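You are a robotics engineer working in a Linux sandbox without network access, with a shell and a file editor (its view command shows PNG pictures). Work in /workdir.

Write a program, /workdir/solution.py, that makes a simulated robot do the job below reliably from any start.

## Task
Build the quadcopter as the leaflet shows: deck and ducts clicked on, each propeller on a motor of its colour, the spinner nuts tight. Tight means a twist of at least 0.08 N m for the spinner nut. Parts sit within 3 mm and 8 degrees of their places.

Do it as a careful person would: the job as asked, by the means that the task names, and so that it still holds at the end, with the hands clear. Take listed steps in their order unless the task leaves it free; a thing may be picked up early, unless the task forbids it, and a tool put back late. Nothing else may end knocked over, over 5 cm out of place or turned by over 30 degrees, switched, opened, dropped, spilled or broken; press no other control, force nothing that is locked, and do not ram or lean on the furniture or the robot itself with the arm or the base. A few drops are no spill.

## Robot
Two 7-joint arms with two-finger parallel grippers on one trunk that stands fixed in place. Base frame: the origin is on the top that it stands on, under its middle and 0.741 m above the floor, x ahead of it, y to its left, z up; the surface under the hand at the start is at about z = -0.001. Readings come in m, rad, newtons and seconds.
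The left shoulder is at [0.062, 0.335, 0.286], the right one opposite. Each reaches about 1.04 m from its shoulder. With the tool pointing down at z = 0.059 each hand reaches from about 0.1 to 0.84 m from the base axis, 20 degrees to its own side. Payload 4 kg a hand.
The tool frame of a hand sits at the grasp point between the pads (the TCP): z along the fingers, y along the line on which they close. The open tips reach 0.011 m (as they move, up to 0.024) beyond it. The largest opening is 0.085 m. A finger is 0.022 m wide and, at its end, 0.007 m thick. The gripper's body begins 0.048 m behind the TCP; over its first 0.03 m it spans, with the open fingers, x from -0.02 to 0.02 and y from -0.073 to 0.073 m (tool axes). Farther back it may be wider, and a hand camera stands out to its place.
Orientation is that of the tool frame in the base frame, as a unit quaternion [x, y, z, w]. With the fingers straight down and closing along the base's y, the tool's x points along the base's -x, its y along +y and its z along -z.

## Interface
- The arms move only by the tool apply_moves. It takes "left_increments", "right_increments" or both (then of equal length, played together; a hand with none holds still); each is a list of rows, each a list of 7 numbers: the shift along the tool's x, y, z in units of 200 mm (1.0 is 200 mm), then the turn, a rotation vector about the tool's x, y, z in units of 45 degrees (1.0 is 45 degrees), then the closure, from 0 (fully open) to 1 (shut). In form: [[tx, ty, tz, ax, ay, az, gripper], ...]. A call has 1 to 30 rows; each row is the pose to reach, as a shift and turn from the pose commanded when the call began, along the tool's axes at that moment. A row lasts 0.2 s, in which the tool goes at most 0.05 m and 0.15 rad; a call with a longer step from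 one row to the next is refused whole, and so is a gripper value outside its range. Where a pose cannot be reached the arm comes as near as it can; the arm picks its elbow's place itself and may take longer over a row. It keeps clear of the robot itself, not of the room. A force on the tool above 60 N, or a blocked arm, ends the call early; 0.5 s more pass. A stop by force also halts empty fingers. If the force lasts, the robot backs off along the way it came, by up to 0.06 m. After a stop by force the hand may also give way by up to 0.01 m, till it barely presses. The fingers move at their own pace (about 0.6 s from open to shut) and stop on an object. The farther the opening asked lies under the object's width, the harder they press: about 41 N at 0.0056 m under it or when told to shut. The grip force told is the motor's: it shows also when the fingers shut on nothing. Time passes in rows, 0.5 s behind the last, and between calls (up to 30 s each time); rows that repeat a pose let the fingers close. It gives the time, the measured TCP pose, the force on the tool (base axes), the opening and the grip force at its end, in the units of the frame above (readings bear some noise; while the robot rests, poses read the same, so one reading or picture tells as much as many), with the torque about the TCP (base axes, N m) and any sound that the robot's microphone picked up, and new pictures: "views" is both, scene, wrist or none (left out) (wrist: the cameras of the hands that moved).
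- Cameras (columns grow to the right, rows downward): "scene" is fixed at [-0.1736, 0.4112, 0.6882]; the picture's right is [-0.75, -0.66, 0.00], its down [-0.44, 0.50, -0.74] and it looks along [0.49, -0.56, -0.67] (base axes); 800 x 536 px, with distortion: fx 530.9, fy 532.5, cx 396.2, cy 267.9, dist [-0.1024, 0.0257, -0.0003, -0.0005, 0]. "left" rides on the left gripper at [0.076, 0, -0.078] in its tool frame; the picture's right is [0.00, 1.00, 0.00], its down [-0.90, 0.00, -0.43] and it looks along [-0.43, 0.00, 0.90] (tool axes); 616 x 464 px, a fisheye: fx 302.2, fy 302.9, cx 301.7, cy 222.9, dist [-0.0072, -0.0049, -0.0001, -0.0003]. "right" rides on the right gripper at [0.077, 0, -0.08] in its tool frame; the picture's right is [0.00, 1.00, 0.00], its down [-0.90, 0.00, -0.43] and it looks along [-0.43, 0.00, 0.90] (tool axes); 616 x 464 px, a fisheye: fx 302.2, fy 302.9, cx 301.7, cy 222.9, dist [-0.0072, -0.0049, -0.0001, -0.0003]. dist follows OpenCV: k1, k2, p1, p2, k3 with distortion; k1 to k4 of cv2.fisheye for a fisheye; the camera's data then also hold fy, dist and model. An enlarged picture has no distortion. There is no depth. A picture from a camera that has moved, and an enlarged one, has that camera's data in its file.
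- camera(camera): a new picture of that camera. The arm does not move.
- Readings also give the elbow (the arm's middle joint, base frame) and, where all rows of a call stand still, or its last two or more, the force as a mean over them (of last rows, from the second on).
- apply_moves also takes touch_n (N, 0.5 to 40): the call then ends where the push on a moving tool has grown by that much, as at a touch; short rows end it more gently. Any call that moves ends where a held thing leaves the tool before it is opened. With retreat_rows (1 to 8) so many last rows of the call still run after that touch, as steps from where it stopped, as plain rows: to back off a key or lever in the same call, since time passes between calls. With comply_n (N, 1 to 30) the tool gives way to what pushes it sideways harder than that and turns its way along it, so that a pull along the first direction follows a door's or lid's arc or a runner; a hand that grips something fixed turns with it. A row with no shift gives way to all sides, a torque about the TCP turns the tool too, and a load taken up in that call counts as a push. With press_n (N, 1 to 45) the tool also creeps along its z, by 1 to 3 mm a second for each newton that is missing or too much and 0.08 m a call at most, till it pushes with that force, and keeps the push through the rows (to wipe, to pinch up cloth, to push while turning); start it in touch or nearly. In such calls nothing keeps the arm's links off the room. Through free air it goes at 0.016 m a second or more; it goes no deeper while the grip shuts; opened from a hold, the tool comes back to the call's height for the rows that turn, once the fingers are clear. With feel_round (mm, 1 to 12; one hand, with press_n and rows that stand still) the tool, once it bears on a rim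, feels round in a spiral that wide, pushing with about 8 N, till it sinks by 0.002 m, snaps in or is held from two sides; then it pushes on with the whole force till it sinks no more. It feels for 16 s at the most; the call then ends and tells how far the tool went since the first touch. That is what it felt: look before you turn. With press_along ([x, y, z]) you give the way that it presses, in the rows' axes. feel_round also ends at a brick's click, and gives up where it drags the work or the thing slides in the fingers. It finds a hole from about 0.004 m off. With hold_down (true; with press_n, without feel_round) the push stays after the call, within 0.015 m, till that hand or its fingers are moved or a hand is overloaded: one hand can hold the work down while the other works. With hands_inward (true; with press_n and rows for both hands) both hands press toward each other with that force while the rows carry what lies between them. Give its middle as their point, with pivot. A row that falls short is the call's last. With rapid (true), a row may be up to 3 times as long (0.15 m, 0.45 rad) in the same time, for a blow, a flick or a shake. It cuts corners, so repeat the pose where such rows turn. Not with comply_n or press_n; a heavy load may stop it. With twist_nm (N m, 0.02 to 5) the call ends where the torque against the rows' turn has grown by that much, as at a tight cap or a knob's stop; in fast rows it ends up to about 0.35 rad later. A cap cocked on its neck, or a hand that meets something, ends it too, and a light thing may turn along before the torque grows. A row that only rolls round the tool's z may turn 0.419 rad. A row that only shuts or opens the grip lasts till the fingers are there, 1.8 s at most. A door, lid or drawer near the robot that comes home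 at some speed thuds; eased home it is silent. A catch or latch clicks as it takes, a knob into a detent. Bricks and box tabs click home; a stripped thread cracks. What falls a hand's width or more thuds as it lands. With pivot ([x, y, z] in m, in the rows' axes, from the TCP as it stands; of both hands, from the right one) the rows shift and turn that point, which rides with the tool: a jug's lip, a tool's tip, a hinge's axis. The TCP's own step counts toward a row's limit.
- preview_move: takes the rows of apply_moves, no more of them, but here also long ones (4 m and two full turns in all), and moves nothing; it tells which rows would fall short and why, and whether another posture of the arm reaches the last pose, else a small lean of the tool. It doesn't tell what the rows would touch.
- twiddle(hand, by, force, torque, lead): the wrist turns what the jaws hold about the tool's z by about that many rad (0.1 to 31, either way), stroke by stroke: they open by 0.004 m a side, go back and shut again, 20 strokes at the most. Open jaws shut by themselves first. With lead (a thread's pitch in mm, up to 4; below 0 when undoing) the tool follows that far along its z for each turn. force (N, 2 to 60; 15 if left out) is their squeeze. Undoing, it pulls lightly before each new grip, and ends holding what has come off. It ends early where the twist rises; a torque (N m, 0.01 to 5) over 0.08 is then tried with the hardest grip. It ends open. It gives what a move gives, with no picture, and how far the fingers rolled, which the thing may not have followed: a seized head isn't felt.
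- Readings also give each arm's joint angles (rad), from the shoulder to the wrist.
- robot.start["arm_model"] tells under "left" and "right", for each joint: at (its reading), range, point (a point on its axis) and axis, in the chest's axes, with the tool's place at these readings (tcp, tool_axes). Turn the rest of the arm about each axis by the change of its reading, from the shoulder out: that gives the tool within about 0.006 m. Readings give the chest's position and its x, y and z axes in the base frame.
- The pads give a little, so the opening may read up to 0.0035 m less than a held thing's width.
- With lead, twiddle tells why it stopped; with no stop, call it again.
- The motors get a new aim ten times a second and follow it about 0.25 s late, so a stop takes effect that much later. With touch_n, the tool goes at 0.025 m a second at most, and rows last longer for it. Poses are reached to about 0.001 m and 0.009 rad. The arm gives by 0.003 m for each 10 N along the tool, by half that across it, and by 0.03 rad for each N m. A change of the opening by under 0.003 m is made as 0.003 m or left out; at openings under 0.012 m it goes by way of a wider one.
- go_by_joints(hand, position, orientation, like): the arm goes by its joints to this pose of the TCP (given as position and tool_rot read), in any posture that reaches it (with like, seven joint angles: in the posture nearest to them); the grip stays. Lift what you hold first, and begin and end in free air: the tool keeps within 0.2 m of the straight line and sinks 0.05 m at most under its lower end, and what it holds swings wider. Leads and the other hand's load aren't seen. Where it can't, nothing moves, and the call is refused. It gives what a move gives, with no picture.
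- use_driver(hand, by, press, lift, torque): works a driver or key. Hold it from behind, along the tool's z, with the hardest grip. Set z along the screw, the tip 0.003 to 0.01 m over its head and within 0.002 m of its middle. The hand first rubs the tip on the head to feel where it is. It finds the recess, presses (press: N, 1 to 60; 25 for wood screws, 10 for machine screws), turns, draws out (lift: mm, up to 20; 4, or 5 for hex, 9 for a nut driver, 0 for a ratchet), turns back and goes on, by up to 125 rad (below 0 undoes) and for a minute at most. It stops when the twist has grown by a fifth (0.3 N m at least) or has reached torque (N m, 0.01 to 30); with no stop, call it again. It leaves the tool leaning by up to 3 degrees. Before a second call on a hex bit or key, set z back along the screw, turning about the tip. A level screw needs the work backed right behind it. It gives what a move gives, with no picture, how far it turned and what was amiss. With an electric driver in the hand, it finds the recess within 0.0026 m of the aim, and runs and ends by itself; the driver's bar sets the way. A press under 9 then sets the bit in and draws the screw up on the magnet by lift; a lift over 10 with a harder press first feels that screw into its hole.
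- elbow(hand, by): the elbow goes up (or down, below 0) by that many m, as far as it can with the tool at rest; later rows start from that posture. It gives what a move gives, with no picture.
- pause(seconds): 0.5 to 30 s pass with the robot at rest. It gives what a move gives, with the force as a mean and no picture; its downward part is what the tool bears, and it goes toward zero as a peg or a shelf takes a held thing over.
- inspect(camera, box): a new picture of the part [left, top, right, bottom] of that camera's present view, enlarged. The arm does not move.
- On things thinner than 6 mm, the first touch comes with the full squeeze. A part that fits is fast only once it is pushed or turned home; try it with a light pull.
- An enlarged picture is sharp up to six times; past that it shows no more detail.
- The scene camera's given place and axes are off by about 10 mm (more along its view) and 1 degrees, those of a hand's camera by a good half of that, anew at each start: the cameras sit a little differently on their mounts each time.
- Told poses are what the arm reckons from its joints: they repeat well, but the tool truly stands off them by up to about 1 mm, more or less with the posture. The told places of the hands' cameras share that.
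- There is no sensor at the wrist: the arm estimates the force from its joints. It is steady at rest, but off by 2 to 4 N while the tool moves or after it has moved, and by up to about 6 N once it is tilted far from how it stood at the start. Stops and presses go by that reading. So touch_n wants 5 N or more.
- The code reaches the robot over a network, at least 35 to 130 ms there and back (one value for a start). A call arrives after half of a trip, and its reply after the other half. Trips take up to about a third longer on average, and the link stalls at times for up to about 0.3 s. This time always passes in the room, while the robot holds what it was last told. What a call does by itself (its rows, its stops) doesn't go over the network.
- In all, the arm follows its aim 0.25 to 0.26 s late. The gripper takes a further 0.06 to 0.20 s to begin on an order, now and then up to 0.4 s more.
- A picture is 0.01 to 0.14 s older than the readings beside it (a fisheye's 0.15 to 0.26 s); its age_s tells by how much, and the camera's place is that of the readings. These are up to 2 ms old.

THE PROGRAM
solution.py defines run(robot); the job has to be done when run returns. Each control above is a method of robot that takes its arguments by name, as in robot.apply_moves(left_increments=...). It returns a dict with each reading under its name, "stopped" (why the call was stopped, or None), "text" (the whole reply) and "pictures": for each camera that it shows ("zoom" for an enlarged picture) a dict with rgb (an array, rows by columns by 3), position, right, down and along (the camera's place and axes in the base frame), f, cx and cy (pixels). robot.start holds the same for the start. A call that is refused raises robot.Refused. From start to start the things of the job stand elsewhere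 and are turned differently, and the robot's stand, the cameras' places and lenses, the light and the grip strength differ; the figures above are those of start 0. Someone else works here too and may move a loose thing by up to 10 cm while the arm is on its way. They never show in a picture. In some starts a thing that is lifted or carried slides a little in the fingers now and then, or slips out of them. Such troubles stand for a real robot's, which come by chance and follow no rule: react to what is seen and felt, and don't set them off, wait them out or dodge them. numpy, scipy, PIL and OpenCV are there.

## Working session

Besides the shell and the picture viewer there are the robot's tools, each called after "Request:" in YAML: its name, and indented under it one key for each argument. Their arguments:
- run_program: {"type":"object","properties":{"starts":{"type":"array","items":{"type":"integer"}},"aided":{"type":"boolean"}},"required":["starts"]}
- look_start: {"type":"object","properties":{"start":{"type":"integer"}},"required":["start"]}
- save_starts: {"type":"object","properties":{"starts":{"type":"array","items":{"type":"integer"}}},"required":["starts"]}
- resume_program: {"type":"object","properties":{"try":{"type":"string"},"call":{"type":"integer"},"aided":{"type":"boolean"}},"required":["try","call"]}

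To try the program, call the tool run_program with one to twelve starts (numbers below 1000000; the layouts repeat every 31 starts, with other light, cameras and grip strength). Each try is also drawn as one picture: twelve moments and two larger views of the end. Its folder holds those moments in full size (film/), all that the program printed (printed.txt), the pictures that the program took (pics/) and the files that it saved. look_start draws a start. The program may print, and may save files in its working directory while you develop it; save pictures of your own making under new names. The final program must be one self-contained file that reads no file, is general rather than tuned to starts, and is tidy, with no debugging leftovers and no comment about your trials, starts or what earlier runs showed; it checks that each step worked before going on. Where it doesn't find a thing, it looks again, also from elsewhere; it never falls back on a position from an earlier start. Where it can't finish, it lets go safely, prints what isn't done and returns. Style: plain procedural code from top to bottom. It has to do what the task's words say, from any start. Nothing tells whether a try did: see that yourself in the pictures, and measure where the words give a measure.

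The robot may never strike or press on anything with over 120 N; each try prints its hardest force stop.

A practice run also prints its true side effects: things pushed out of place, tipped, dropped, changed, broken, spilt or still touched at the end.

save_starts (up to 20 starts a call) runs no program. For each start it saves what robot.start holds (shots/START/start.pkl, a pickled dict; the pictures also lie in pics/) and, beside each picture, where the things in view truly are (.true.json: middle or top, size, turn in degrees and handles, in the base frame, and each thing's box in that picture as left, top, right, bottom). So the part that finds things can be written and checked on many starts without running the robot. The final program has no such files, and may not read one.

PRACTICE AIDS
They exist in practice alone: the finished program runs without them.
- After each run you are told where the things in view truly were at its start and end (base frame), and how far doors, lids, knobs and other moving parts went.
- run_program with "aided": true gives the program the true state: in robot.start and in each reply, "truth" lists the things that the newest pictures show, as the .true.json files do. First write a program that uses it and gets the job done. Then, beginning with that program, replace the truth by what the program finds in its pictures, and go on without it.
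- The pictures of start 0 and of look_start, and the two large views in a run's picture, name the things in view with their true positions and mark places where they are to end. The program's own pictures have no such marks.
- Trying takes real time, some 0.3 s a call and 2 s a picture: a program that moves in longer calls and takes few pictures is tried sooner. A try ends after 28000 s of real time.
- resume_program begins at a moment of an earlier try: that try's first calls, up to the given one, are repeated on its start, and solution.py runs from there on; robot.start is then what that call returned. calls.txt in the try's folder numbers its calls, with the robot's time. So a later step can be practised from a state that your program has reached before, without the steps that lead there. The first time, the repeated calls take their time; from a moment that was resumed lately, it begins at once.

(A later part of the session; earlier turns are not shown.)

```bash
cd /workdir && cat src/g_survey.py
```

```text
# ---------------------------------------------------------------- mapping the table

def grown(mask, margin):
    """A mask of the map widened by so many mm, or narrowed if they are below zero."""
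    if margin < 0:
        return ~grown(~mask, -margin)
    return cv2.distanceTransform((~mask).astype(np.uint8), cv2.DIST_L2, 5) <= margin / CELL + 0.01


def without_specks(mask, least):
    _, labels, stats, _ = cv2.connectedComponentsWithStats(mask.astype(np.uint8))
    return mask & (stats[labels, cv2.CC_STAT_AREA] >= least)


def unhidden(hand, camera, points, joints):
    """Which points a hand's camera sees past its fingers, the mast and the arms, whose postures are given."""
    eye, pixels = camera["pose"][:3, 3], project(camera, points)
    seen = in_picture(camera, pixels, 3) & (np.linalg.norm(pixels - [camera["cx"], camera["cy"]], axis=1) < camera["f"])
    seen[seen] = ~hidden(points[seen], eye, [*camera["bodies"], world["fixtures"][0]])
    for arm in HANDS:
        centres, radii = arm_balls(arm, joints[arm], 85)
        large = radii > (40 if arm == hand else 8)
        offsets = centres[0, large] - eye
        along = unit(points[seen] - eye) @ offsets.T
        seen[seen] = ~((along > 0) & ((offsets ** 2).sum(1) - along ** 2 < (radii[large] + 3) ** 2)).any(1)
    return seen


def chart(view):
    """Lays a wide picture out on the map: which cells it shows, and which of them are bare wood."""
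    arm = world["arms"][view["hand"]]
    view.update(pose=view["told"] @ arm["error"], table=arm["table"], doubt=0 if arm["calibrated"] else 12)
    cells, eye = CELLS + arm["table"] * Z, view["pose"][:3, 3]
    distance = np.linalg.norm(cells - eye, axis=2)
    seen = distance < min(1.6 * eye[2], 570)
    seen[seen] = unhidden(view["hand"], view, cells[seen], view["joints"])
    light = view["rgb"].max(2)
    even = np.abs(np.log((light + 12.0) / (cv2.medianBlur(light, 11) + 12.0))) < 0.3
    strange = without_specks(~((colour_mask(view, "wood") > 0) & even), 16)
    view.update(pixels=project(view, cells).astype(np.float32), seen=seen, explained=view.get("explained", False) & seen,
                weight=(grown(seen, -12 - view["doubt"]) * (400 / distance) ** 6).astype(np.float32))
    view["bare"] = seen & (sample(cv2.blur(strange.astype(np.float32), (3, 3)), view["pixels"]) < 0.2)


def shadow_of(view, model, pose):
    """The cells that a body covers in a wide picture."""
    eye, mask = view["pose"][:3, 3], np.zeros(CELLS.shape[:2], np.uint8)
    ring = np.array([(np.cos(a), np.sin(a), 0) for a in (np.arange(16) + 0.5) * PI / 8])
    for at, hx, hy, corner, z0, z1, _ in model["solids"]:
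        rim = np.sign(ring) * [hx, hy, 0] + corner * ring
        rays = apply(pose @ inverse(at), np.vstack([rim + z0 * Z, rim + z1 * Z])) - eye
        if rays[:, 2].max() < -20:
            cells = (eye + rays * (view["table"] - eye[2]) / rays[:, 2:] - CELLS[0, 0]) / CELL
            cv2.fillConvexPoly(mask, cv2.convexHull(np.round(cells[:, 1::-1]).astype(np.int32)), 1)
    return mask > 0


def covered_cells(view):
    """The cells that the known parts cover in a wide picture."""
    mask = np.zeros_like(view["seen"])
    for thing in things_of(None, "loose", "seated"):
        mask |= shadow_of(view, KINDS[thing["kind"]]["model"], thing["pose"])
    return mask


def room_axes(rim):
    """The directions of the walls, from the cells where the bare top ends."""
    def sharpness(yaw):
        counts = [np.histogram(values, 800, (-1200, 1200))[0] for values in (rim @ turn(Z * yaw)[:3, :2]).T]
        return (ndimage.gaussian_filter1d(np.array(counts, float), 1.5) ** 2).sum()

    return turn(Z * max(np.arange(-25, 25, 0.25) * DEG, key=sharpness))[:3, :3]


def extremes(pick, lanes, values, mask, default):
    """For each lane of the map, the least or greatest value among its cells in the mask."""
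    result = np.full(lanes.max() + 1, float(default))
    pick.at(result, lanes[mask], values[mask])
    return result


def draw_map():
    """Works out the walls, the leaflets and the clutter from all wide pictures; what was not seen counts as taken."""
    views, footprints = world["views"], np.zeros(CELLS.shape[:2], bool)
    doubt = max(view["doubt"] for view in views)
    for view in views:
        known = [covered_cells(view)] + [shadow_of(view, model, pose) for model, pose in world["fixtures"][1:]]
        view["explained"] |= grown(np.any(known, axis=0), 12 + view["doubt"]) & view["seen"]
    for thing in things_of(None, "loose", "seated"):
        footprints |= shadow_of({"pose": shift(0, 0, 1e5), "table": 0}, KINDS[thing["kind"]]["model"], thing["pose"])
    seen, bare = (np.any([view[key] for view in views], axis=0) for key in ("seen", "bare"))
    safe = sum(view["weight"] * (grown(view["bare"] | view["explained"], -6 - view["doubt"]) - 0.5) for view in views) > 0
    top = ndimage.binary_fill_holes(without_specks(grown(grown(bare | footprints, -8), 8), 1200))
    axes = room_axes(CELLS[top & grown(seen & ~top, CELL)])
    depth, side = np.moveaxis(CELLS @ axes[:, :2], 2, 0)
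    rows, columns = (np.round((values - values.min()) / CELL).astype(int) for values in (depth, side))
    front, back = np.sort(depth[top])[[25, -25]]
    right = np.percentile(extremes(np.minimum, rows, side, top, 1e4)[np.unique(rows[top])], 25)
    right = min(right, shoulder_of("right") @ axes[:, 1] - 100)
    farthest = ndimage.grey_closing(extremes(np.maximum, columns, depth, top, front), 31)
    first_gap = extremes(np.minimum, columns, depth, ~top & (depth > back - LEAFLET), 1e4)
    open_top = depth < ndimage.grey_closing(np.minimum(first_gap, back), 15)[columns]
    safe |= (depth > back - LEAFLET) & grown(bare | np.any([view["explained"] for view in views], axis=0), -6)
    stand = distance_to(*world["fixtures"][0], CELLS.reshape(-1, 3)).reshape(seen.shape) < 22
    clutter = grown(open_top & (depth > front) & (side > right), -20 - doubt) & ~safe & ~stand
    clutter &= grown(seen, -32) | (CELLS[..., 0] > 150)
    clutter &= grown(without_specks(clutter, 70), 80)
    leaflets = ~open_top & (side > right + 70) & (depth < back - 45)
    if world["slot"] is not None:
        leaflets = (leaflets | ndimage.shift(leaflets, SLIDE / CELL * axes[:2, 1], order=0)) & (side > world["slot"])
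    world["room"] = {"axes": axes, "front": front, "right": right, "back": back,
                     "inside": (depth > front) & (depth < farthest[columns]) & (side > right),
                     "leaflets": ndimage.distance_transform_edt(~leaflets, (0.87 * CELL, CELL)),
                     "clutter": CELL * ndimage.distance_transform_edt(~clutter)}


# ---------------------------------------------------------------- finding the parts

def candidates(view, name):
    """The places where a wide picture shows something of such a part's size and colour, the nearest first.

    An upright nut mirrors the wood and shows only as a speck, which counts where it has wood all round.
    """
    facts, eye, known = KINDS[name], view["pose"][:3, 3], grown(covered_cells(view), 4)
    unknown = grown(view["seen"], -8) & world["room"]["inside"] & ~known & ~world["foreign"]
    coloured, wood = (np.any([sample(colour_mask(view, colour), view["pixels"]) > 127 for colour in colours], axis=0)
                      for colours in (facts["colours"], ["wood"]))
    level, spots = apply(facts["rests"][0], facts["height"] / 2 * Z)[2], []
    for mask, smoothing in ((~view["bare"], CELL), (coloured, 0 if facts["model"]["mirror"] else CELL)):
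        solid = grown(grown(ndimage.binary_fill_holes(mask & unknown), -smoothing), smoothing)
        count, labels, stats, centres = cv2.connectedComponentsWithStats(solid.astype(np.uint8))
        for k in range(1, count):
            spot, area = CELLS[0, 0] + np.r_[CELL * centres[k, ::-1], view["table"]], stats[k, cv2.CC_STAT_AREA] * CELL ** 2
            spot += (eye - spot) * level / (eye - spot)[2]
            if facts["area"][0] < area < facts["area"][1] and all(np.linalg.norm(spot - other) > 12 for other in spots):
                patch = labels == k
                ring = grown(patch, 14) & ~grown(patch, 4)
                apart = view["bare"][ring].mean() > 0.4 and area > 150 or (wood | known)[ring].mean() > 0.9
                if apart and coloured[patch].mean() > 0.1:
                    spots.append(spot)
    return sorted(spots, key=lambda spot: np.linalg.norm(spot - eye))


def askew_rests(facts):
    """The ways in which a part may lie against or on top of others."""
    ways = [turn(Z * yaw)[:3, 0] for yaw in np.arange(0, 2 * PI / facts["symmetry"], PI / 4)]
    level = [(HERE, z) for z in (0, 10, 20, 32)]
    tilted = [(turn(way * tilt * DEG), z) for way in ways for tilt, z in ((18, 0), (18, 14), (18, 30), (36, 0), (36, 16), (54, 3))]
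    return [shift(0, 0, z) @ lying(facts, rest @ tilt) for rest in facts["rests"] if rest[2, 3] != PEG
            for tilt, z in level + (tilted if abs(rest[2, 2]) > 0.9 else [])]


def is_taken(name, place):
    return any(np.linalg.norm(middle_of(twin) - place) < 12 for twin in things_of(name, "loose", "seated"))


def recognise(view, thing, spot, reach=8, askew=False):
    """Tells from an enlarged picture whether the part lies at a spot, and if so notes its pose."""
    name, arm = thing["kind"], world["arms"][view["hand"]]
    facts, model, eye = KINDS[name], model_of(name), view["pose"][:3, 3]
    step, starts, others = np.clip(facts["radius"] / 16, 1.2, 4), [], neighbours(thing, spot)
    tumbled = arm["calibrated"] and (name == "nut" or has_fallen(name, spot))
    rests = askew_rests(facts) if askew else facts["rests"] if tumbled else facts["rests"][:1]
    for group in np.array_split(rests, min(len(rests), 8)):
        guesses = []
        for rest in group:
            middle = apply(rest, facts["height"] / 2 * Z)
            centre = spot + (eye - spot) * (arm["table"] + middle[2] - spot[2]) / (eye - spot)[2]
            period = 2 * PI / (facts["symmetry"] if abs(rest[2, 2]) > 0.99 else 1)
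            guesses += [shift(*centre) @ turn(Z * yaw) @ shift(*-middle) @ rest for yaw in np.arange(0, period, 1.8 * step / facts["radius"])]
        starts += search(model, guesses, view, 0.2 * facts["radius"] + reach, step, others=() if askew else others,
                         taken=[twin["pose"][:3, 3] for twin in things_of(name, "loose", "seated")])
    spread = (8, 8, 8, 12, 12, 8) if askew else (4, 4, 0.2, 0.1, 0.1, 8) if arm["calibrated"] else (8, 8, 6, 0.7, 0.7, 8)
    found = best_fit(model, starts, view, spread, others=others, reaches=(step + 1,) * (1 + 2 * askew) + (1.5, 0.9, 0.55, 0.35))
    if has_fallen(name, spot):
        found = loosened(name, found, view, others)
    expected = any(twin["pose"] is not None and np.linalg.norm(middle_of(twin) - spot) < 10 for twin in things_of(name, "lost"))
    if not agrees(found, 0.55 + 0.1 * askew + (0.5 if expected else 1.2) / facts["radius"]) or found["colours"] < 0.35 + 0.2 * askew:
        return False
    if is_taken(name, middle_of(thing, found["pose"])):
        return False
    thing.update(state="loose", view=view, faint=found["edges"] < 0.62 + 2.8 / facts["radius"] and np.linalg.norm(eye - spot) > 280)
    move_thing(thing, found["pose"])
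    return True


def still_there(hand, thing, reach):
    """Measures a loose part. If it is not as it was noted, looks whether it has rolled or tipped over close by."""
    if sight(hand, thing, reach):
        return True
    thing["state"] = "lost"
    recognise(close_up(hand, middle_of(thing), 1.2 * KINDS[thing["kind"]]["radius"] + 30), thing, middle_of(thing), 25)
    return False


def envelope(name):
    model, size = new_model(), KINDS[name]["radius"] + 3
    add_solid(model, HERE, 2 * size, 2 * size, size, -3, KINDS[name]["height"] + 3)
    return finished(model)


def wide_view(hand):
    view = new_view(hand)
    balance(hand, view)
    view.update(cast=world["arms"][hand]["cast"], joints={arm: joints_of(arm) for arm in HANDS})
    view["bodies"] += [(envelope(thing["kind"]), thing["pose"]) for thing in things_of(None, "held")]
    chart(view)
    world["views"].append(view)
    del world["views"][20:-16]
    return view


def take_stock(hand):
    """Takes a wide picture, adds it to the map and looks in it for the parts that are missing."""
    view = wide_view(hand)
    draw_map()
    for name in KINDS:
        for spot in candidates(view, name)[:8] if things_of(name, "lost") else ():
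            known = on_map(covered_cells(view).astype(float), spot[None])[0] > 0.5
            if things_of(name, "lost") and not known:
                recognise(close_up(hand, spot, 1.2 * KINDS[name]["radius"] + 8), things_of(name, "lost")[0], spot)
    draw_map()


def look_at(spot, distance, twist=0.0):
    """Points a hand's camera at a spot on the table and takes stock from there; twist varies the side it looks from.

    Returns the hand that looked, if any.
    """
    loaded = [hand for hand in HANDS if world["arms"][hand]["load"]]
    around = spot + np.array([(x, y, 0) for x in (-70, 0, 70) for y in (-70, 0, 70)])
    stands = []
    for hand, yaw, tilt in itertools.product(loaded or HANDS, range(-135, 136, 45), (0, 15, -15, 30, -30, 42, -42)):
        bearing = np.arctan2(*(spot - shoulder_of(hand))[1::-1])
        cost = abs(tilt) / 15 + abs(yaw * DEG - twist) / 2 + 1.5 * world["arms"][hand]["parked"]
        cost -= 3 * world["arms"][hand]["calibrated"]
        stands.append((cost, hand, shift(*spot) @ pointing(bearing + yaw * DEG, tilt * DEG) @ shift(0, 0, -distance)))
    tries = 0
    for _, hand, stand in sorted(stands, key=lambda entry: entry[0]):
        joints = {hand: clear_posture(hand, [stand], 85, world["arms"][hand]["load"], berth=20 if world["arms"][hand]["calibrated"] else 35),
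                  other_hand(hand): world["arms"][other_hand(hand)]["home"]}
        if joints[hand] is None or unhidden(hand, {**camera_at(hand, stand), "bodies": []}, around, joints).mean() < 0.5:
            continue
        if park(other_hand(hand)) and travel(hand, stand):
            if not loaded:
                set_opening(hand, 85.5)
            take_stock(hand)
            return hand
        tries += 1
        if tries == 3:
            break
    return None


def place_of(thing):
    return np.r_[middle_of(thing)[:2], world["table"]]


def confirm():
    """Takes a closer look at the parts that were recognised only faintly, from afar."""
    for thing in things_of(None) * 3 if any(arm["calibrated"] for arm in world["arms"].values()) else ():
        if thing["faint"] and thing["state"] == "loose":
            place, thing["state"] = place_of(thing), "lost"
            if not (look_at(place, 130) or look_at(place, 220)):
                thing["state"] = "loose"
            for twin in things_of(thing["kind"], "loose"):
                twin["faint"] &= np.linalg.norm(place_of(twin) - place) > 10


def sweep(twist, whole):
    """Looks over the table from the wall on the right leftward: all of it, or only till nothing is missing."""
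    visited = []
    confirm()
    while whole or things_of(None, "lost"):
        room = world["room"]
        depths = room["front"] + 150, max(room["back"] - LEAFLET, room["front"] + 480)
        spots = [room["axes"] @ [depth, room["right"] + 110 + 220 * k, world["table"]] for k in range(4) for depth in depths[::(-1) ** k]]
        spots = [spot for spot in spots if all(np.linalg.norm(spot - before) > 110 for before in visited)]
        if not spots:
            break
        visited.append(spots[0])
        look_at(spots[0], 310, twist)
        confirm()


def look_for(thing, place, distance):
    """Takes one look for a part round a place; one that has fallen may lie askew, on or against others."""
    name, hand = thing["kind"], look_at(place, distance, world["dice"].uniform(-2.3, 2.3))
    if hand is None or thing["state"] != "lost":
        return
    if name == "frame":
        recognise(close_up(hand, middle_of(thing), 210), thing, middle_of(thing), 95)
    elif not is_taken(name, middle_of(thing)) and thing["pose"][2, 3] > world["table"] + 9 and sight(hand, thing, 3):
        thing["state"] = "loose"
    elif has_fallen(name, place) and distance < 300:
        recognise(close_up(hand, place + 20 * Z, KINDS[name]["radius"] + 70), thing, place + 20 * Z, 55, askew=True)
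        thing["faint"] = False
    draw_map()


def look_round(thing):
    """Looks for a part round the place where it was, from several sides."""
    for distance in (230, 310, 150):
        if thing["state"] == "lost" and thing["pose"] is not None:
            look_for(thing, place_of(thing), distance)


def find_lost():
    """Looks for the parts that are not where they were: round there, all over the table, and then on the frame."""
    frame, strayed = things_of("frame")[0], [thing for thing in things_of(None, "lost") if thing["pose"] is not None]
    for thing in strayed:
        look_round(thing)
    sweep(world["dice"].uniform(-2.3, 2.3), False)
    for thing, (x, y, _) in itertools.product(strayed, MOTORS):
        if thing["state"] == "lost" and frame["state"] != "lost" and has_fallen(thing["kind"], place_of(frame)):
            look_for(thing, apply(frame["pose"], [0.7 * x, 0.7 * y, 0]), 200)


def reconsider(hand):
    """Reads a camera's earlier pictures again, once its mount is known."""
    for thing in things_of(None, "loose"):
        view = thing["view"]
        if view["hand"] == hand:
            middle = apply(inverse(view["pose"]), middle_of(thing))
            view["pose"], thing["state"] = view["told"] @ world["arms"][hand]["error"], "lost"
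            recognise(view, thing, apply(view["pose"], middle))
    for view in world["views"]:
        chart(view)
    draw_map()


def add_holder():
    """Notes the wooden board with pegs that the propellers come on."""
    pegs = np.array([thing["pose"][:3, 3] for name in ("orange", "green") for thing in things_of(name, "loose")
                     if thing["pose"][2, 3] > world["table"] + 8])
    if len(pegs) > 1:
        along = np.linalg.svd(pegs - pegs.mean(0))[2][0]
        pose = shift(*pegs.mean(0)[:2], world["table"]) @ turn(Z * np.arctan2(along[1], along[0]))
        model = new_model()
        add_solid(model, HERE, 2 * np.abs(apply(inverse(pose), pegs)[:, 0]).max() + 42, 88, 0, 0, 8)
        for x, y, _ in apply(inverse(pose), pegs):
            add_solid(model, shift(x, y), 6, 6, 3, 8, 28)
        world["fixtures"].append((finished(model), pose))


def survey():
    """Maps the table, beginning high over its middle, finds the parts and calibrates the cameras on a duct."""
    for hand in HANDS:
        balance(hand, world["robot"].start["pictures"][hand])
        glide(hand, shift(0, 0, max(0, 320 - tool_pose(hand)[2, 3])) @ tool_pose(hand))
    park("left")
    for yaw in (60, 0, -70):
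        if travel("right", shift(*shoulder_of("right")[:2]) @ shift(260, 270, 610) @ pointing(yaw * DEG, 22 * DEG) @ shift(0, 0, 310)):
            wide_view("right")
    if not world["views"]:
        return
    draw_map()
    sweep(0.0, True)
    for hand in ("right", "left") * 2:
        ducts = things_of("duct", "loose")
        places = np.array([middle_of(duct) for duct in ducts]).reshape(-1, 3)
        reach = np.linalg.norm((places - shoulder_of(hand))[:, :2], axis=1)
        for k in np.argsort(0.3 * np.abs(reach - 430) - np.minimum(room_distance(places), 220)):
            if not world["arms"][hand]["calibrated"] and calibrate(hand, ducts[k]):
                reconsider(hand)
        sweep(1.2, False)
    add_holder()
    draw_map()
    if not things_of(None, "lost"):
        leftmost = max(middle_of(thing)[1] for thing in things_of(None))
        world["foreign"] = grown(world["room"]["clutter"] == 0, 8) | (CELLS[..., 1] > max(leftmost, 200) + 250)
```

```bash
cd /workdir && cat src/h_plan.py src/i_work.py
```

```text
# ---------------------------------------------------------------- choosing a grasp

def tips_on(grip, approach, floors):
    """Where the finger tips go, in the part's axes, so that the pads cover most of the faces; and how much they cover.

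    A floor is a direction and the level along it that both corners of the tips have to stay above.
    """
    across, upward, edge = np.cross(grip["axis"], grip["up"]), grip["up"], np.cross(grip["axis"], approach)
    ticks, shares = np.arange(-16, 16.1, 0.4), np.linspace(-0.8, 0.8, 5)
    tips = (grip["centre"] + ticks[:, None, None] * across + ticks[:, None] * upward).reshape(-1, 3)
    for up, level in floors:
        tips = tips[tips @ up - 11 * abs(edge @ up) >= level - 0.05]
    if not len(tips):
        return None, 0.0
    spots = grip["centre"] + (shares[:, None, None] * grip["span"][0] * across + shares[:, None] * grip["span"][1] * upward).reshape(-1, 3)
    depth, aside = (tips[:, None] - spots) @ approach, np.abs((tips[:, None] - spots) @ edge)
    cover = np.clip(np.minimum(depth, 11 - aside) / 2 + 0.25, 0, 1).mean(1)
    best = np.argmax(cover - 0.01 * np.abs((tips - grip["centre"]) @ edge) + 0.002 * np.minimum(depth.min(1), 3))
    return tips[best], cover[best]


def holds(thing, source, target, seating):
    """The ways to hold a part that is to go from one pose to another, as the tool's poses in the part's axes."""
    name, room, shyness = thing["kind"], world["room"], 1 + min(len(thing["failures"]), 4)
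    facts, found = KINDS[name], []
    walls = (room["axes"][:, 1], room["right"] + shyness), (-room["axes"][:, 0], shyness - room["back"])
    depths = [world["table"] + 1.2] + [middle_of(thing)[2] - 2] * has_fallen(name, middle_of(thing))
    for grip, angle, lowest in itertools.product(facts["grips"], range(-180, 180, 10), depths):
        approach = turn(grip["axis"] * angle * DEG)[:3, :3] @ -grip["up"]
        leans = [angle_between(approach, -pose[2, :3]) / DEG for pose in (source, target)]
        even = abs(source[2, :3] @ grip["axis"]) < 0.6 and abs(target[2, :3] @ grip["axis"]) < 0.2
        if not even or leans[0] > 72 or leans[1] > (facts["slant"] if seating else 70) + 2:
            continue
        if grip["slack"] and (seating or min(source[2, 2], target[2, 2]) < 0.99):
            continue
        if approach[2] > 0.01 if grip["ledge"] else grip["floor"] is None and (seating or approach[2] < 0):
            continue
        floors = [(way @ source[:3, :3], level - way @ source[:3, 3] + abs(way @ source[:3, :3] @ grip["axis"]) * (grip["width"] / 2 + 11))
                  for way, level in ((Z, lowest), *walls)]
        if not seating:
            floors.append((target[2, :3], world["table"] + (1.2 if leans[1] < 5 else -4.5) - target[2, 3]))
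        if seating or grip["ledge"]:
            floors.append((Z, grip["floor"]))
        if name == "frame" and things_of("battery", "seated"):
            floors.append((Z, 7 + leans[0]))
        tips, cover = tips_on(grip, approach, floors)
        for side in (-1, 1) if cover > 0.3 else ():
            tool = shift(*tips - tip_reach(grip["width"]) * approach)
            tool[:3, :3] = np.array([np.cross(side * grip["axis"], approach), side * grip["axis"], approach]).T
            under = sum(max(0.0, -pose[2, :3] @ tool[:3, 0] - 0.55) for pose in (source, target))
            cost = sum(leans) / 20 + 6 * (1 - cover) + 10 * under + 0.12 * (grip["width"] - facts["grips"][0]["width"])
            centres, radii = balls_on_tool([source @ tool, target @ tool], grip["width"])
            if (centres[..., 2] - radii)[:, radii > 8].min() > world["table"] + 1:
                found.append({"tool": tool, "width": grip["width"], "slack": grip["slack"], "cost": cost + 3 * grip["slack"] ** 0.3})
    return sorted(found, key=lambda hold: hold["cost"])


def stations(grasp):
    """The poses that a hand passes at a grasp: just short of it, drawn back from it, and lifted."""
    return [shift(0, 0, 2) @ grasp, grasp @ shift(0, 0, -45), shift(0, 0, 22) @ grasp]


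def strain(hand, thing, pose, hold, opening):
    """How awkward it is to have the open hand round a part at a pose, and to come there; None if it cannot be done."""
    poses = stations(pose @ hold["tool"])
    joints = clear_posture(hand, poses, opening, ignore=[thing])
    if joints is None or hand_room(hand, [poses[0] @ shift(0, 0, -back) for back in range(3, 40, 3)], opening, ignore=[thing]).min() < 0:
        return None
    return np.abs(joints) @ [0, 0, 2, 0, 0.5, 0, 0.3] + 1.5 * max(0.0, abs(joints[3] - 1.6) - 0.6) + 5 * max(0.0, 0.4 - abs(joints[5]))


def ways_to_pick(thing, target, seating):
    """Every hand and hold with which a part can be picked up so as to end turned like the target, the best first."""
    source = at_rest(thing["kind"], thing["pose"], world["table"])
    source, ways = thing["pose"] if source is None else source, []
    for hold, hand in itertools.product(holds(thing, source, target, seating), HANDS):
        for play in (16, 8) if world["arms"][hand]["calibrated"] and not (hold["slack"] and len(ways) > 9) else ():
            opening = min(85, hold["width"] + hold["slack"] + play)
            cost = strain(hand, thing, source, hold, opening)
            if cost is not None:
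                failures = sum(tried == hand and gap(tool, hold["tool"])[1] < 0.1 for tried, tool in thing["failures"])
                cost += hold["cost"] + 0.5 * world["arms"][hand]["parked"] + 4 / play + failures
                ways.append({**hold, "hand": hand, "opening": opening, "cost": cost})
                break
    return sorted(ways, key=lambda way: way["cost"])


def plan_seating(thing, seat):
    """The best way to take a part straight to its seat on the frame, or None."""
    frame, count, plans = things_of("frame")[0], KINDS[thing["kind"]]["symmetry"], []
    for way in ways_to_pick(thing, frame["pose"] @ seat, True):
        if plans and way["cost"] > min(plan["cost"] for plan in plans):
            break
        for k in range(count):
            target = seat @ turn(Z * 2 * PI * k / count)
            cost = strain(way["hand"], thing, frame["pose"] @ target, way, way["width"] + 8)
            if cost is not None:
                outward = (target @ way["tool"])[:2, 0] @ seat[:2, 3] / 100
                plans.append({**way, "target": target, "cost": way["cost"] + cost + 0.7 + outward})
    return min(plans, key=lambda plan: plan["cost"], default=None)


def fixed_distance(points):
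    """The distance to everything that stays where it is, and to a strip along the table's open edge."""
    brink = np.maximum(points @ world["room"]["axes"][:, 0] - world["room"]["front"] - 80, points[:, 2] - world["table"])
    return np.min([room_distance(points), brink] + [distance_to(model, pose, points) for model, pose in world["fixtures"]], axis=0)


def reaches_of(points):
    return np.array([np.linalg.norm((points - shoulder_of(hand))[:, :2], axis=1) for hand in HANDS])


def ease_of(points):
    """For each hand, how far the points lie within the ring where it works with ease."""
    idle = np.array([[not world["arms"][hand]["calibrated"]] for hand in HANDS])
    return np.minimum(reaches_of(points) - 278, 700 - reaches_of(points)) - 1000 * idle


def table_spots(stride, room):
    """A grid of the places on the table that are in easy reach and have so much room round them."""
    spots = CELLS[::stride, ::stride][world["room"]["inside"][::stride, ::stride]] + world["table"] * Z
    return spots[(ease_of(spots).max(0) > 0) & (fixed_distance(spots + 8 * Z) > room)]


def motors_at(pose):
    return apply(pose, [(x, y, 0) for x, y, _ in MOTORS])


def in_the_way(name, pose, finger_room=24):
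    """The loose parts that lie where such a part is to go; a nut also needs room for the fingers."""
    found = []
    for thing in things_of(None, "loose"):
        points = apply(thing["pose"], KINDS[thing["kind"]]["model"]["edges"][::3, :3]) * [1, 1, 0] + (pose[2, 3] + 10) * Z
        room = np.linalg.norm((points - pose[:3, 3])[:, :2], axis=1).min() - KINDS[name]["radius"]
        if name == "frame" and room < 60:
            room = distance_to(model_of(name), pose, points + 2 * Z).min() - 8
        if thing["kind"] != "frame" and room < (finger_room if thing["kind"] == "nut" and name in ("frame", "duct") else 3):
            found.append(thing)
    return found


def building_sites(away):
    """Poses of the frame in which a hand can work and turn over every seat; first those about so far from where it is."""
    here = things_of("frame")[0]["pose"]
    poses = [here] + [shift(*spot) @ turn(Z * (yaw_of(here) + k * PI / 8)) for spot in table_spots(5, 60) for k in range(-4, 4)]
    seats = np.vstack([np.vstack([motors_at(pose), pose[:3, 3]]) for pose in poses])
    spare = np.min([ease_of(seats).max(0), reaches_of(seats).min(0) - 180, fixed_distance(seats + 8 * Z) - 44,
                    fixed_distance(seats + 138 * Z) - 112], axis=0).reshape(-1, 5).min(1)
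    least = min(6, spare.max() - 10)
    if not away and spare[0] > least - (14 if things_of(None, "seated") else 6):
        return [here]
    poses = sorted((pose for pose, room in zip(poses, spare) if room > least), key=lambda pose: abs(gap(pose, here)[0] - away))[:400]
    return sorted(poses, key=lambda pose: len(in_the_way("frame", pose)) + abs(gap(pose, here)[0] - away) / 150 + gap(pose, here)[1])


def free_spots(thing, hands):
    """Bare places on the table, in reach of the hands, with room for a part and the fingers; the handiest first."""
    spots = table_spots(4, 20)
    room = fixed_distance(spots + 8 * Z)
    for other in things_of(None, "loose", "lost"):
        if other is not thing and other["pose"] is not None:
            room = np.minimum(room, distance_to(KINDS[other["kind"]]["model"], other["pose"], spots + 10 * Z))
    for place, radius in [(motor, 68) for motor in motors_at(world["site"])] + world["taken"]:
        room = np.minimum(room, np.linalg.norm(spots - place, axis=1) - radius)
    room -= KINDS[thing["kind"]]["radius"]
    ease = ease_of(spots) - 5
    merit = np.minimum(room, 45) + 0.2 * np.clip(ease, -40, 100).sum(0) + 0.2 * np.minimum(fixed_distance(spots + 110 * Z), 130)
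    chosen = []
    for k in np.argsort(0.04 * np.linalg.norm(spots - middle_of(thing), axis=1) - merit):
        reached = any(ease[HANDS.index(hand), k] > 0 for hand in hands)
        if room[k] > 10 and reached and all(np.linalg.norm(spots[k] - spot) > 55 for spot in chosen):
            chosen.append(spots[k])
    return chosen[:16]


def plan_setting(thing, ways, targets):
    """The ways to set a part down on the table at any of the targets, the best first."""
    costs = [(way, target, strain(way["hand"], thing, shift(0, 0, 2.5) @ target, way, min(85, way["width"] + way["slack"] + 12)))
             for way in ways for target in targets]
    plans = [{**way, "target": target, "cost": way["cost"] + cost} for way, target, cost in costs if cost is not None]
    return sorted(plans, key=lambda plan: plan["cost"])


def plan_shift(thing, rest, suits, ways=None):
    """A way to set a part down at a bare place, lying as rest says, in a pose for which suits is true; or None."""
    ways = ways or ways_to_pick(thing, shift(0, 0, world["table"]) @ rest, False)
    for some in filter(None, (ways[:4], ways[4:14])):
        for spot in free_spots(thing, {way["hand"] for way in some}):
            targets = [shift(*spot) @ turn(Z * (yaw_of(thing["pose"] @ inverse(rest)) + k * PI / 6)) @ rest for k in range(12)]
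            for plan in plan_setting(thing, some, [target for target in targets if max(gap(target, thing["pose"]) / np.array([20, 0.3])) > 1])[:4]:
                before, thing["pose"] = thing["pose"], plan["target"]
                good, thing["pose"] = suits(thing), before
                if good:
                    return plan
    return None


def next_rests(thing):
    """The ways to set a part down that bring it nearer to upright; a flat one on its back is leant so that it falls over."""
    facts, level = KINDS[thing["kind"]], thing["pose"][2, 2]
    if facts["height"] > 0.8 * facts["radius"]:
        halfway = [rest for rest in facts["rests"] if abs(rest[2, 2]) < 0.1]
    else:
        halfway = [shift(0, 0, z) @ lying(facts, turn(way * lean * DEG)) for lean in (51, 61) for z in (12, 24) for way in (X, -X, Y, -Y)]
    return [HERE] * bool(level > -0.6) + halfway * bool(level < -0.5)


def can_stand_up(thing):
    return any(ways_to_pick(thing, shift(0, 0, world["table"]) @ rest, False) for rest in next_rests(thing))


def plan_handier(thing, suits):
    """A way to stand a part upright where suits is true, or else to lay it down where it can be stood up."""
    alike = [rest for rest in KINDS[thing["kind"]]["rests"] if rest[2, 2] < 0.9 and rest[2, :3] @ thing["pose"][2, :3] > 0.6]
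    plans = (plan_shift(thing, rest, suits if rest is HERE else can_stand_up) for rest in next_rests(thing) + alike * (thing["moves"] < 6))
    return next(filter(None, plans), None)


# ---------------------------------------------------------------- handling

def holding(hand):
    """Whether the fingers still stand on the part that they took."""
    arm = world["arms"][hand]
    return 86.5 - 85.5 * arm["closure"] < opening_of(hand) < arm["width"] + 2.2 and reading(hand, "grasp_force") > 8


def let_go(hand, state, play=10.0, back=45.0):
    """Opens the fingers and draws them back; state is what has become of the part."""
    arm = world["arms"][hand]
    thing, held = arm["load"]
    move_thing(thing, tool_pose(hand) @ held)
    thing["state"], arm["load"] = state, None
    if (state == "lost" or thing["pose"][2, 2] < 0.8 and thing["kind"] != "nut") and thing["kind"] != "frame":
        world["falls"].append((thing["kind"], middle_of(thing)))
    set_opening(hand, min(85.5, arm["width"] + play))
    if back:
        glide(hand, tool_pose(hand) @ shift(0, 0, -back), step=6)


def grasp_at(hand, thing, hold):
    """The tool's pose for a hold. Close by the arm's base it is turned a little aside; the fingers then turn the part along."""
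    grasps = [turned(thing["kind"], thing["pose"], Z * a * DEG) @ hold for a in (0, -7, 7, -14, 14)]
    cramped = np.linalg.norm((grasps[0][:3, 3] - shoulder_of(hand))[:2]) < 150
    return next((grasp for grasp in grasps if cramped and not meets_body(hand, grasp @ shift(0, 0, 2))), grasps[0])


def take_hold(thing, plan):
    """Grips a part as planned; False if it has moved or the fingers do not get round it."""
    hand, hold, planned = plan["hand"], plan["tool"], thing["pose"]
    arm = world["arms"][hand]
    thing["failures"].append((hand, hold))
    if not park(other_hand(hand)):
        return False
    set_opening(hand, plan["opening"])
    if not travel(hand, planned @ hold @ shift(0, 0, -45), *stations(planned @ hold)):
        return False
    for reach in (12, 3):
        if not still_there(hand, thing, reach):
            return False
        grasp = grasp_at(hand, thing, hold)
        if not (can_glide(hand, stations(grasp)[0], [thing]) and arrive(hand, grasp @ shift(0, 0, -22))):
            return False
    touched = glide(hand, grasp, step=2.0, touch_n=7)["stopped"]
    if gap(tool_pose(hand), grasp)[0] > (2 if touched else 4):
        glide(hand, grasp @ shift(0, 0, -45), step=6)
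        return False
    set_opening(hand, KINDS[thing["kind"]]["grips"][0]["width"] - 12)
    thing.update(state="held", source=thing["pose"])
    arm.update(load=(thing, shift(*(inverse(tool_pose(hand)) @ grasp)[:3, 3] * [1, 0, 1]) @ inverse(hold)), aslant=plan["slack"] > 0,
               width=plan["width"] + np.clip(opening_of(hand) + 1 - plan["width"], 0, plan["slack"]))
    if not holding(hand):
        let_go(hand, "loose", plan["opening"] - plan["width"])
        return False
    return True


def lift(hand):
    """Takes the gripped part up; False if it did not come along."""
    thing, grasp = world["arms"][hand]["load"][0], world["arms"][hand]["aim"]
    glide(hand, shift(0, 0, 45 if can_glide(hand, shift(0, 0, 45) @ grasp, [thing]) else 22) @ grasp, step=4)
    if not holding(hand):
        let_go(hand, "lost", back=0)
        return False
    thing["failures"].clear()
    return True


def set_down(hand, target):
    """Sets the held part down on the table; False if it cannot get there or the place is taken."""
    arm = world["arms"][hand]
    thing, target = arm["load"][0], shift(0, 0, arm["table"] - world["table"]) @ target
    tool = target @ inverse(arm["load"][1])
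    world["taken"].append((target[:3, 3], 30))
    if not travel(hand, shift(0, 0, 36) @ tool, *stations(tool)) or not holding(hand):
        return False
    if not arm["aslant"]:
        sight_load(hand)
    tool = target @ inverse(arm["load"][1])
    corners = apply(tool, [(x, 0, tip_reach(arm["width"])) for x in (-11, 11)])
    tool = shift(0, 0, max(0.3, arm["table"] + 0.7 - corners[:, 2].min())) @ tool
    if not can_glide(hand, shift(0, 0, 6) @ tool, [thing]):
        return False
    glide(hand, shift(0, 0, 32) @ tool, step=6)
    if not glide(hand, shift(0, 0, 6) @ tool, step=4, touch_n=8)["stopped"]:
        glide(hand, tool, step=1.2, touch_n=7)
    if gap(tool_pose(hand), tool)[0] > 5 or not holding(hand):
        glide(hand, shift(0, 0, 45) @ tool, step=6)
        return False
    world["taken"].pop()
    let_go(hand, "loose", 14)
    move_thing(thing, target)
    return still_there(hand, thing, 8)


def slide_leaflet():
    """Pushes the leaflet a little way from the wall with the shut fingers, to make room for a hand beside it."""
    hand, axes = "right", world["room"]["axes"]
    depth, side = (CELLS[world["room"]["leaflets"] == 0] @ axes)[:, :2].T
    edge = np.sort(side)[10]
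    corner = shift(*axes @ [np.sort(depth[side < edge + 40])[5], edge, world["table"]]) @ turn(Z * yaw_of(axes))
    for tilt, yaw in itertools.product((60, 40), (0, -20, 20)):
        start, end = (corner @ shift(70, aside, 136) @ pointing(yaw * DEG, tilt * DEG) @ shift(0, 0, -7) for aside in (-24, SLIDE - 13.5))
        poses = [start @ shift(0, 0, -40), start, end @ shift(0, 0, -40)]
        if clear_posture(hand, poses, 0) is not None and park(other_hand(hand)):
            set_opening(hand, 0)
            if travel(hand, *poses, end) and arrive(hand, start, 4):
                glide(hand, end, step=2, touch_n=8)
                world["slot"] = edge + SLIDE - gap(tool_pose(hand), end)[0] - 2
                glide(hand, shift(*-8 * axes[:, 1]) @ tool_pose(hand))
                glide(hand, tool_pose(hand) @ shift(0, 0, -40), step=8)
                take_stock(hand)
                return True
    return False


def height_over(hand, seat):
    """How far the held part is above its seat."""
    return (inverse(things_of("frame")[0]["pose"] @ seat) @ tool_pose(hand) @ world["arms"][hand]["load"][1])[2, 3]


def sight_frame(hand, reach):
    frame = things_of("frame")[0]
    if frame["state"] != "lost" and not sight(hand, frame, reach):
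        frame["state"] = "lost"
    return frame["state"] != "lost"


def keep_to_frame(hand):
    """Measures the frame; if it has been moved, finds it and takes the hand back to where it stood over it."""
    frame, opening = things_of("frame")[0], opening_of(hand)
    stand = inverse(frame["pose"]) @ tool_pose(hand)
    for _ in range(3):
        if gap(frame["pose"] @ stand, tool_pose(hand))[0] < 4 and sight_frame(hand, 8):
            return True
        look_round(frame)
        if frame["state"] != "lost" and park(other_hand(hand)):
            set_opening(hand, opening)
            travel(hand, frame["pose"] @ stand)
    return False


def insert(hand, seat):
    """Brings the held part over its seat, lines it up by sight and lowers it; False if it does not go in."""
    arm, frame = world["arms"][hand], things_of("frame")[0]
    lead, hover = KINDS[arm["load"][0]["kind"]]["lead"], max(45, OVERHEAD - seat[2, 3])

    def aim(height):
        return frame["pose"] @ shift(0, 0, height) @ seat @ inverse(arm["load"][1])

    def line_up(reach):
        return (holding(hand) and sight_load(hand) and sight_frame(hand, reach)
                and can_glide(hand, aim(6)) and arrive(hand, aim(lead + 2 + reach / 3)))

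    if frame["state"] == "lost" or not travel(hand, aim(hover), *stations(aim(0))):
        return False
    top, world["snapped"] = tool_pose(hand)[2, 3], False
    if line_up(10) and line_up(3):
        send(hand, [aim(height) for height in np.arange(lead + 2, -1.1, -1.0)], touch_n=12)
        for force in (12, 20, 0):
            if not (sight_frame(hand, 3) or world["snapped"]):
                break
            sight_load(hand)
            if world["snapped"] or height_over(hand, seat) < 2.4:
                return True
            if force and holding(hand):
                send(hand, [arm["aim"]] * 2, press_n=force, feel_round=force / 6, press_along=(-arm["aim"][2, :3]).tolist())
    glide(hand, shift(0, 0, top - tool_pose(hand)[2, 3]) @ tool_pose(hand), step=4)
    return False


def press_home(name, seat):
    """Presses with the finger tips on a part that lies on its seat, harder and harder, till it snaps in.

    Returns the hand that stands over the seat afterwards, if any.
    """
    frame, (opening, level, forces) = things_of("frame")[0], KINDS[name]["press"]
    stands = [(hand, seat @ shift(0, 0, level + tip_reach(opening) + 6) @ pointing(k * PI / 2)) for hand in HANDS for k in range(4)]
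    stands.sort(key=lambda entry: gap(frame["pose"] @ entry[1], tool_pose(entry[0]))[1] + 4 * world["arms"][entry[0]]["parked"])
    for hand, stand in stands:
        poses = [shift(0, 0, z) @ frame["pose"] @ stand for z in (40, 3)]
        if world["arms"][hand]["calibrated"] and clear_posture(hand, poses, opening) is not None and park(other_hand(hand)):
            set_opening(hand, opening)
            if not (travel(hand, *poses) and keep_to_frame(hand) and arrive(hand, frame["pose"] @ stand)):
                return None
            glide(hand, frame["pose"] @ shift(0, 0, -8.5) @ stand, step=1.5, touch_n=7)
            for force in forces:
                if not world["snapped"]:
                    send(hand, [world["arms"][hand]["aim"]] * 6, press_n=force)
            for height in (6, 20, 45):
                glide(hand, frame["pose"] @ shift(0, 0, height) @ stand, step=8)
            return hand
    return None


def tighten(hand):
    """Screws the nut between the fingers down till the twist has risen to half as much again as is asked."""
    arm, reply = world["arms"][hand], {"stopped": None}
    for _ in range(5):
        if not reply["stopped"]:
            reply = note(world["robot"].twiddle(hand=hand, by=14, lead=1.0, torque=0.12))
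    arm["closure"] = 1 - (arm["width"] + 10) / 85.5
    track_aim(hand)
    return "torque asked" in (reply["stopped"] or "")
```

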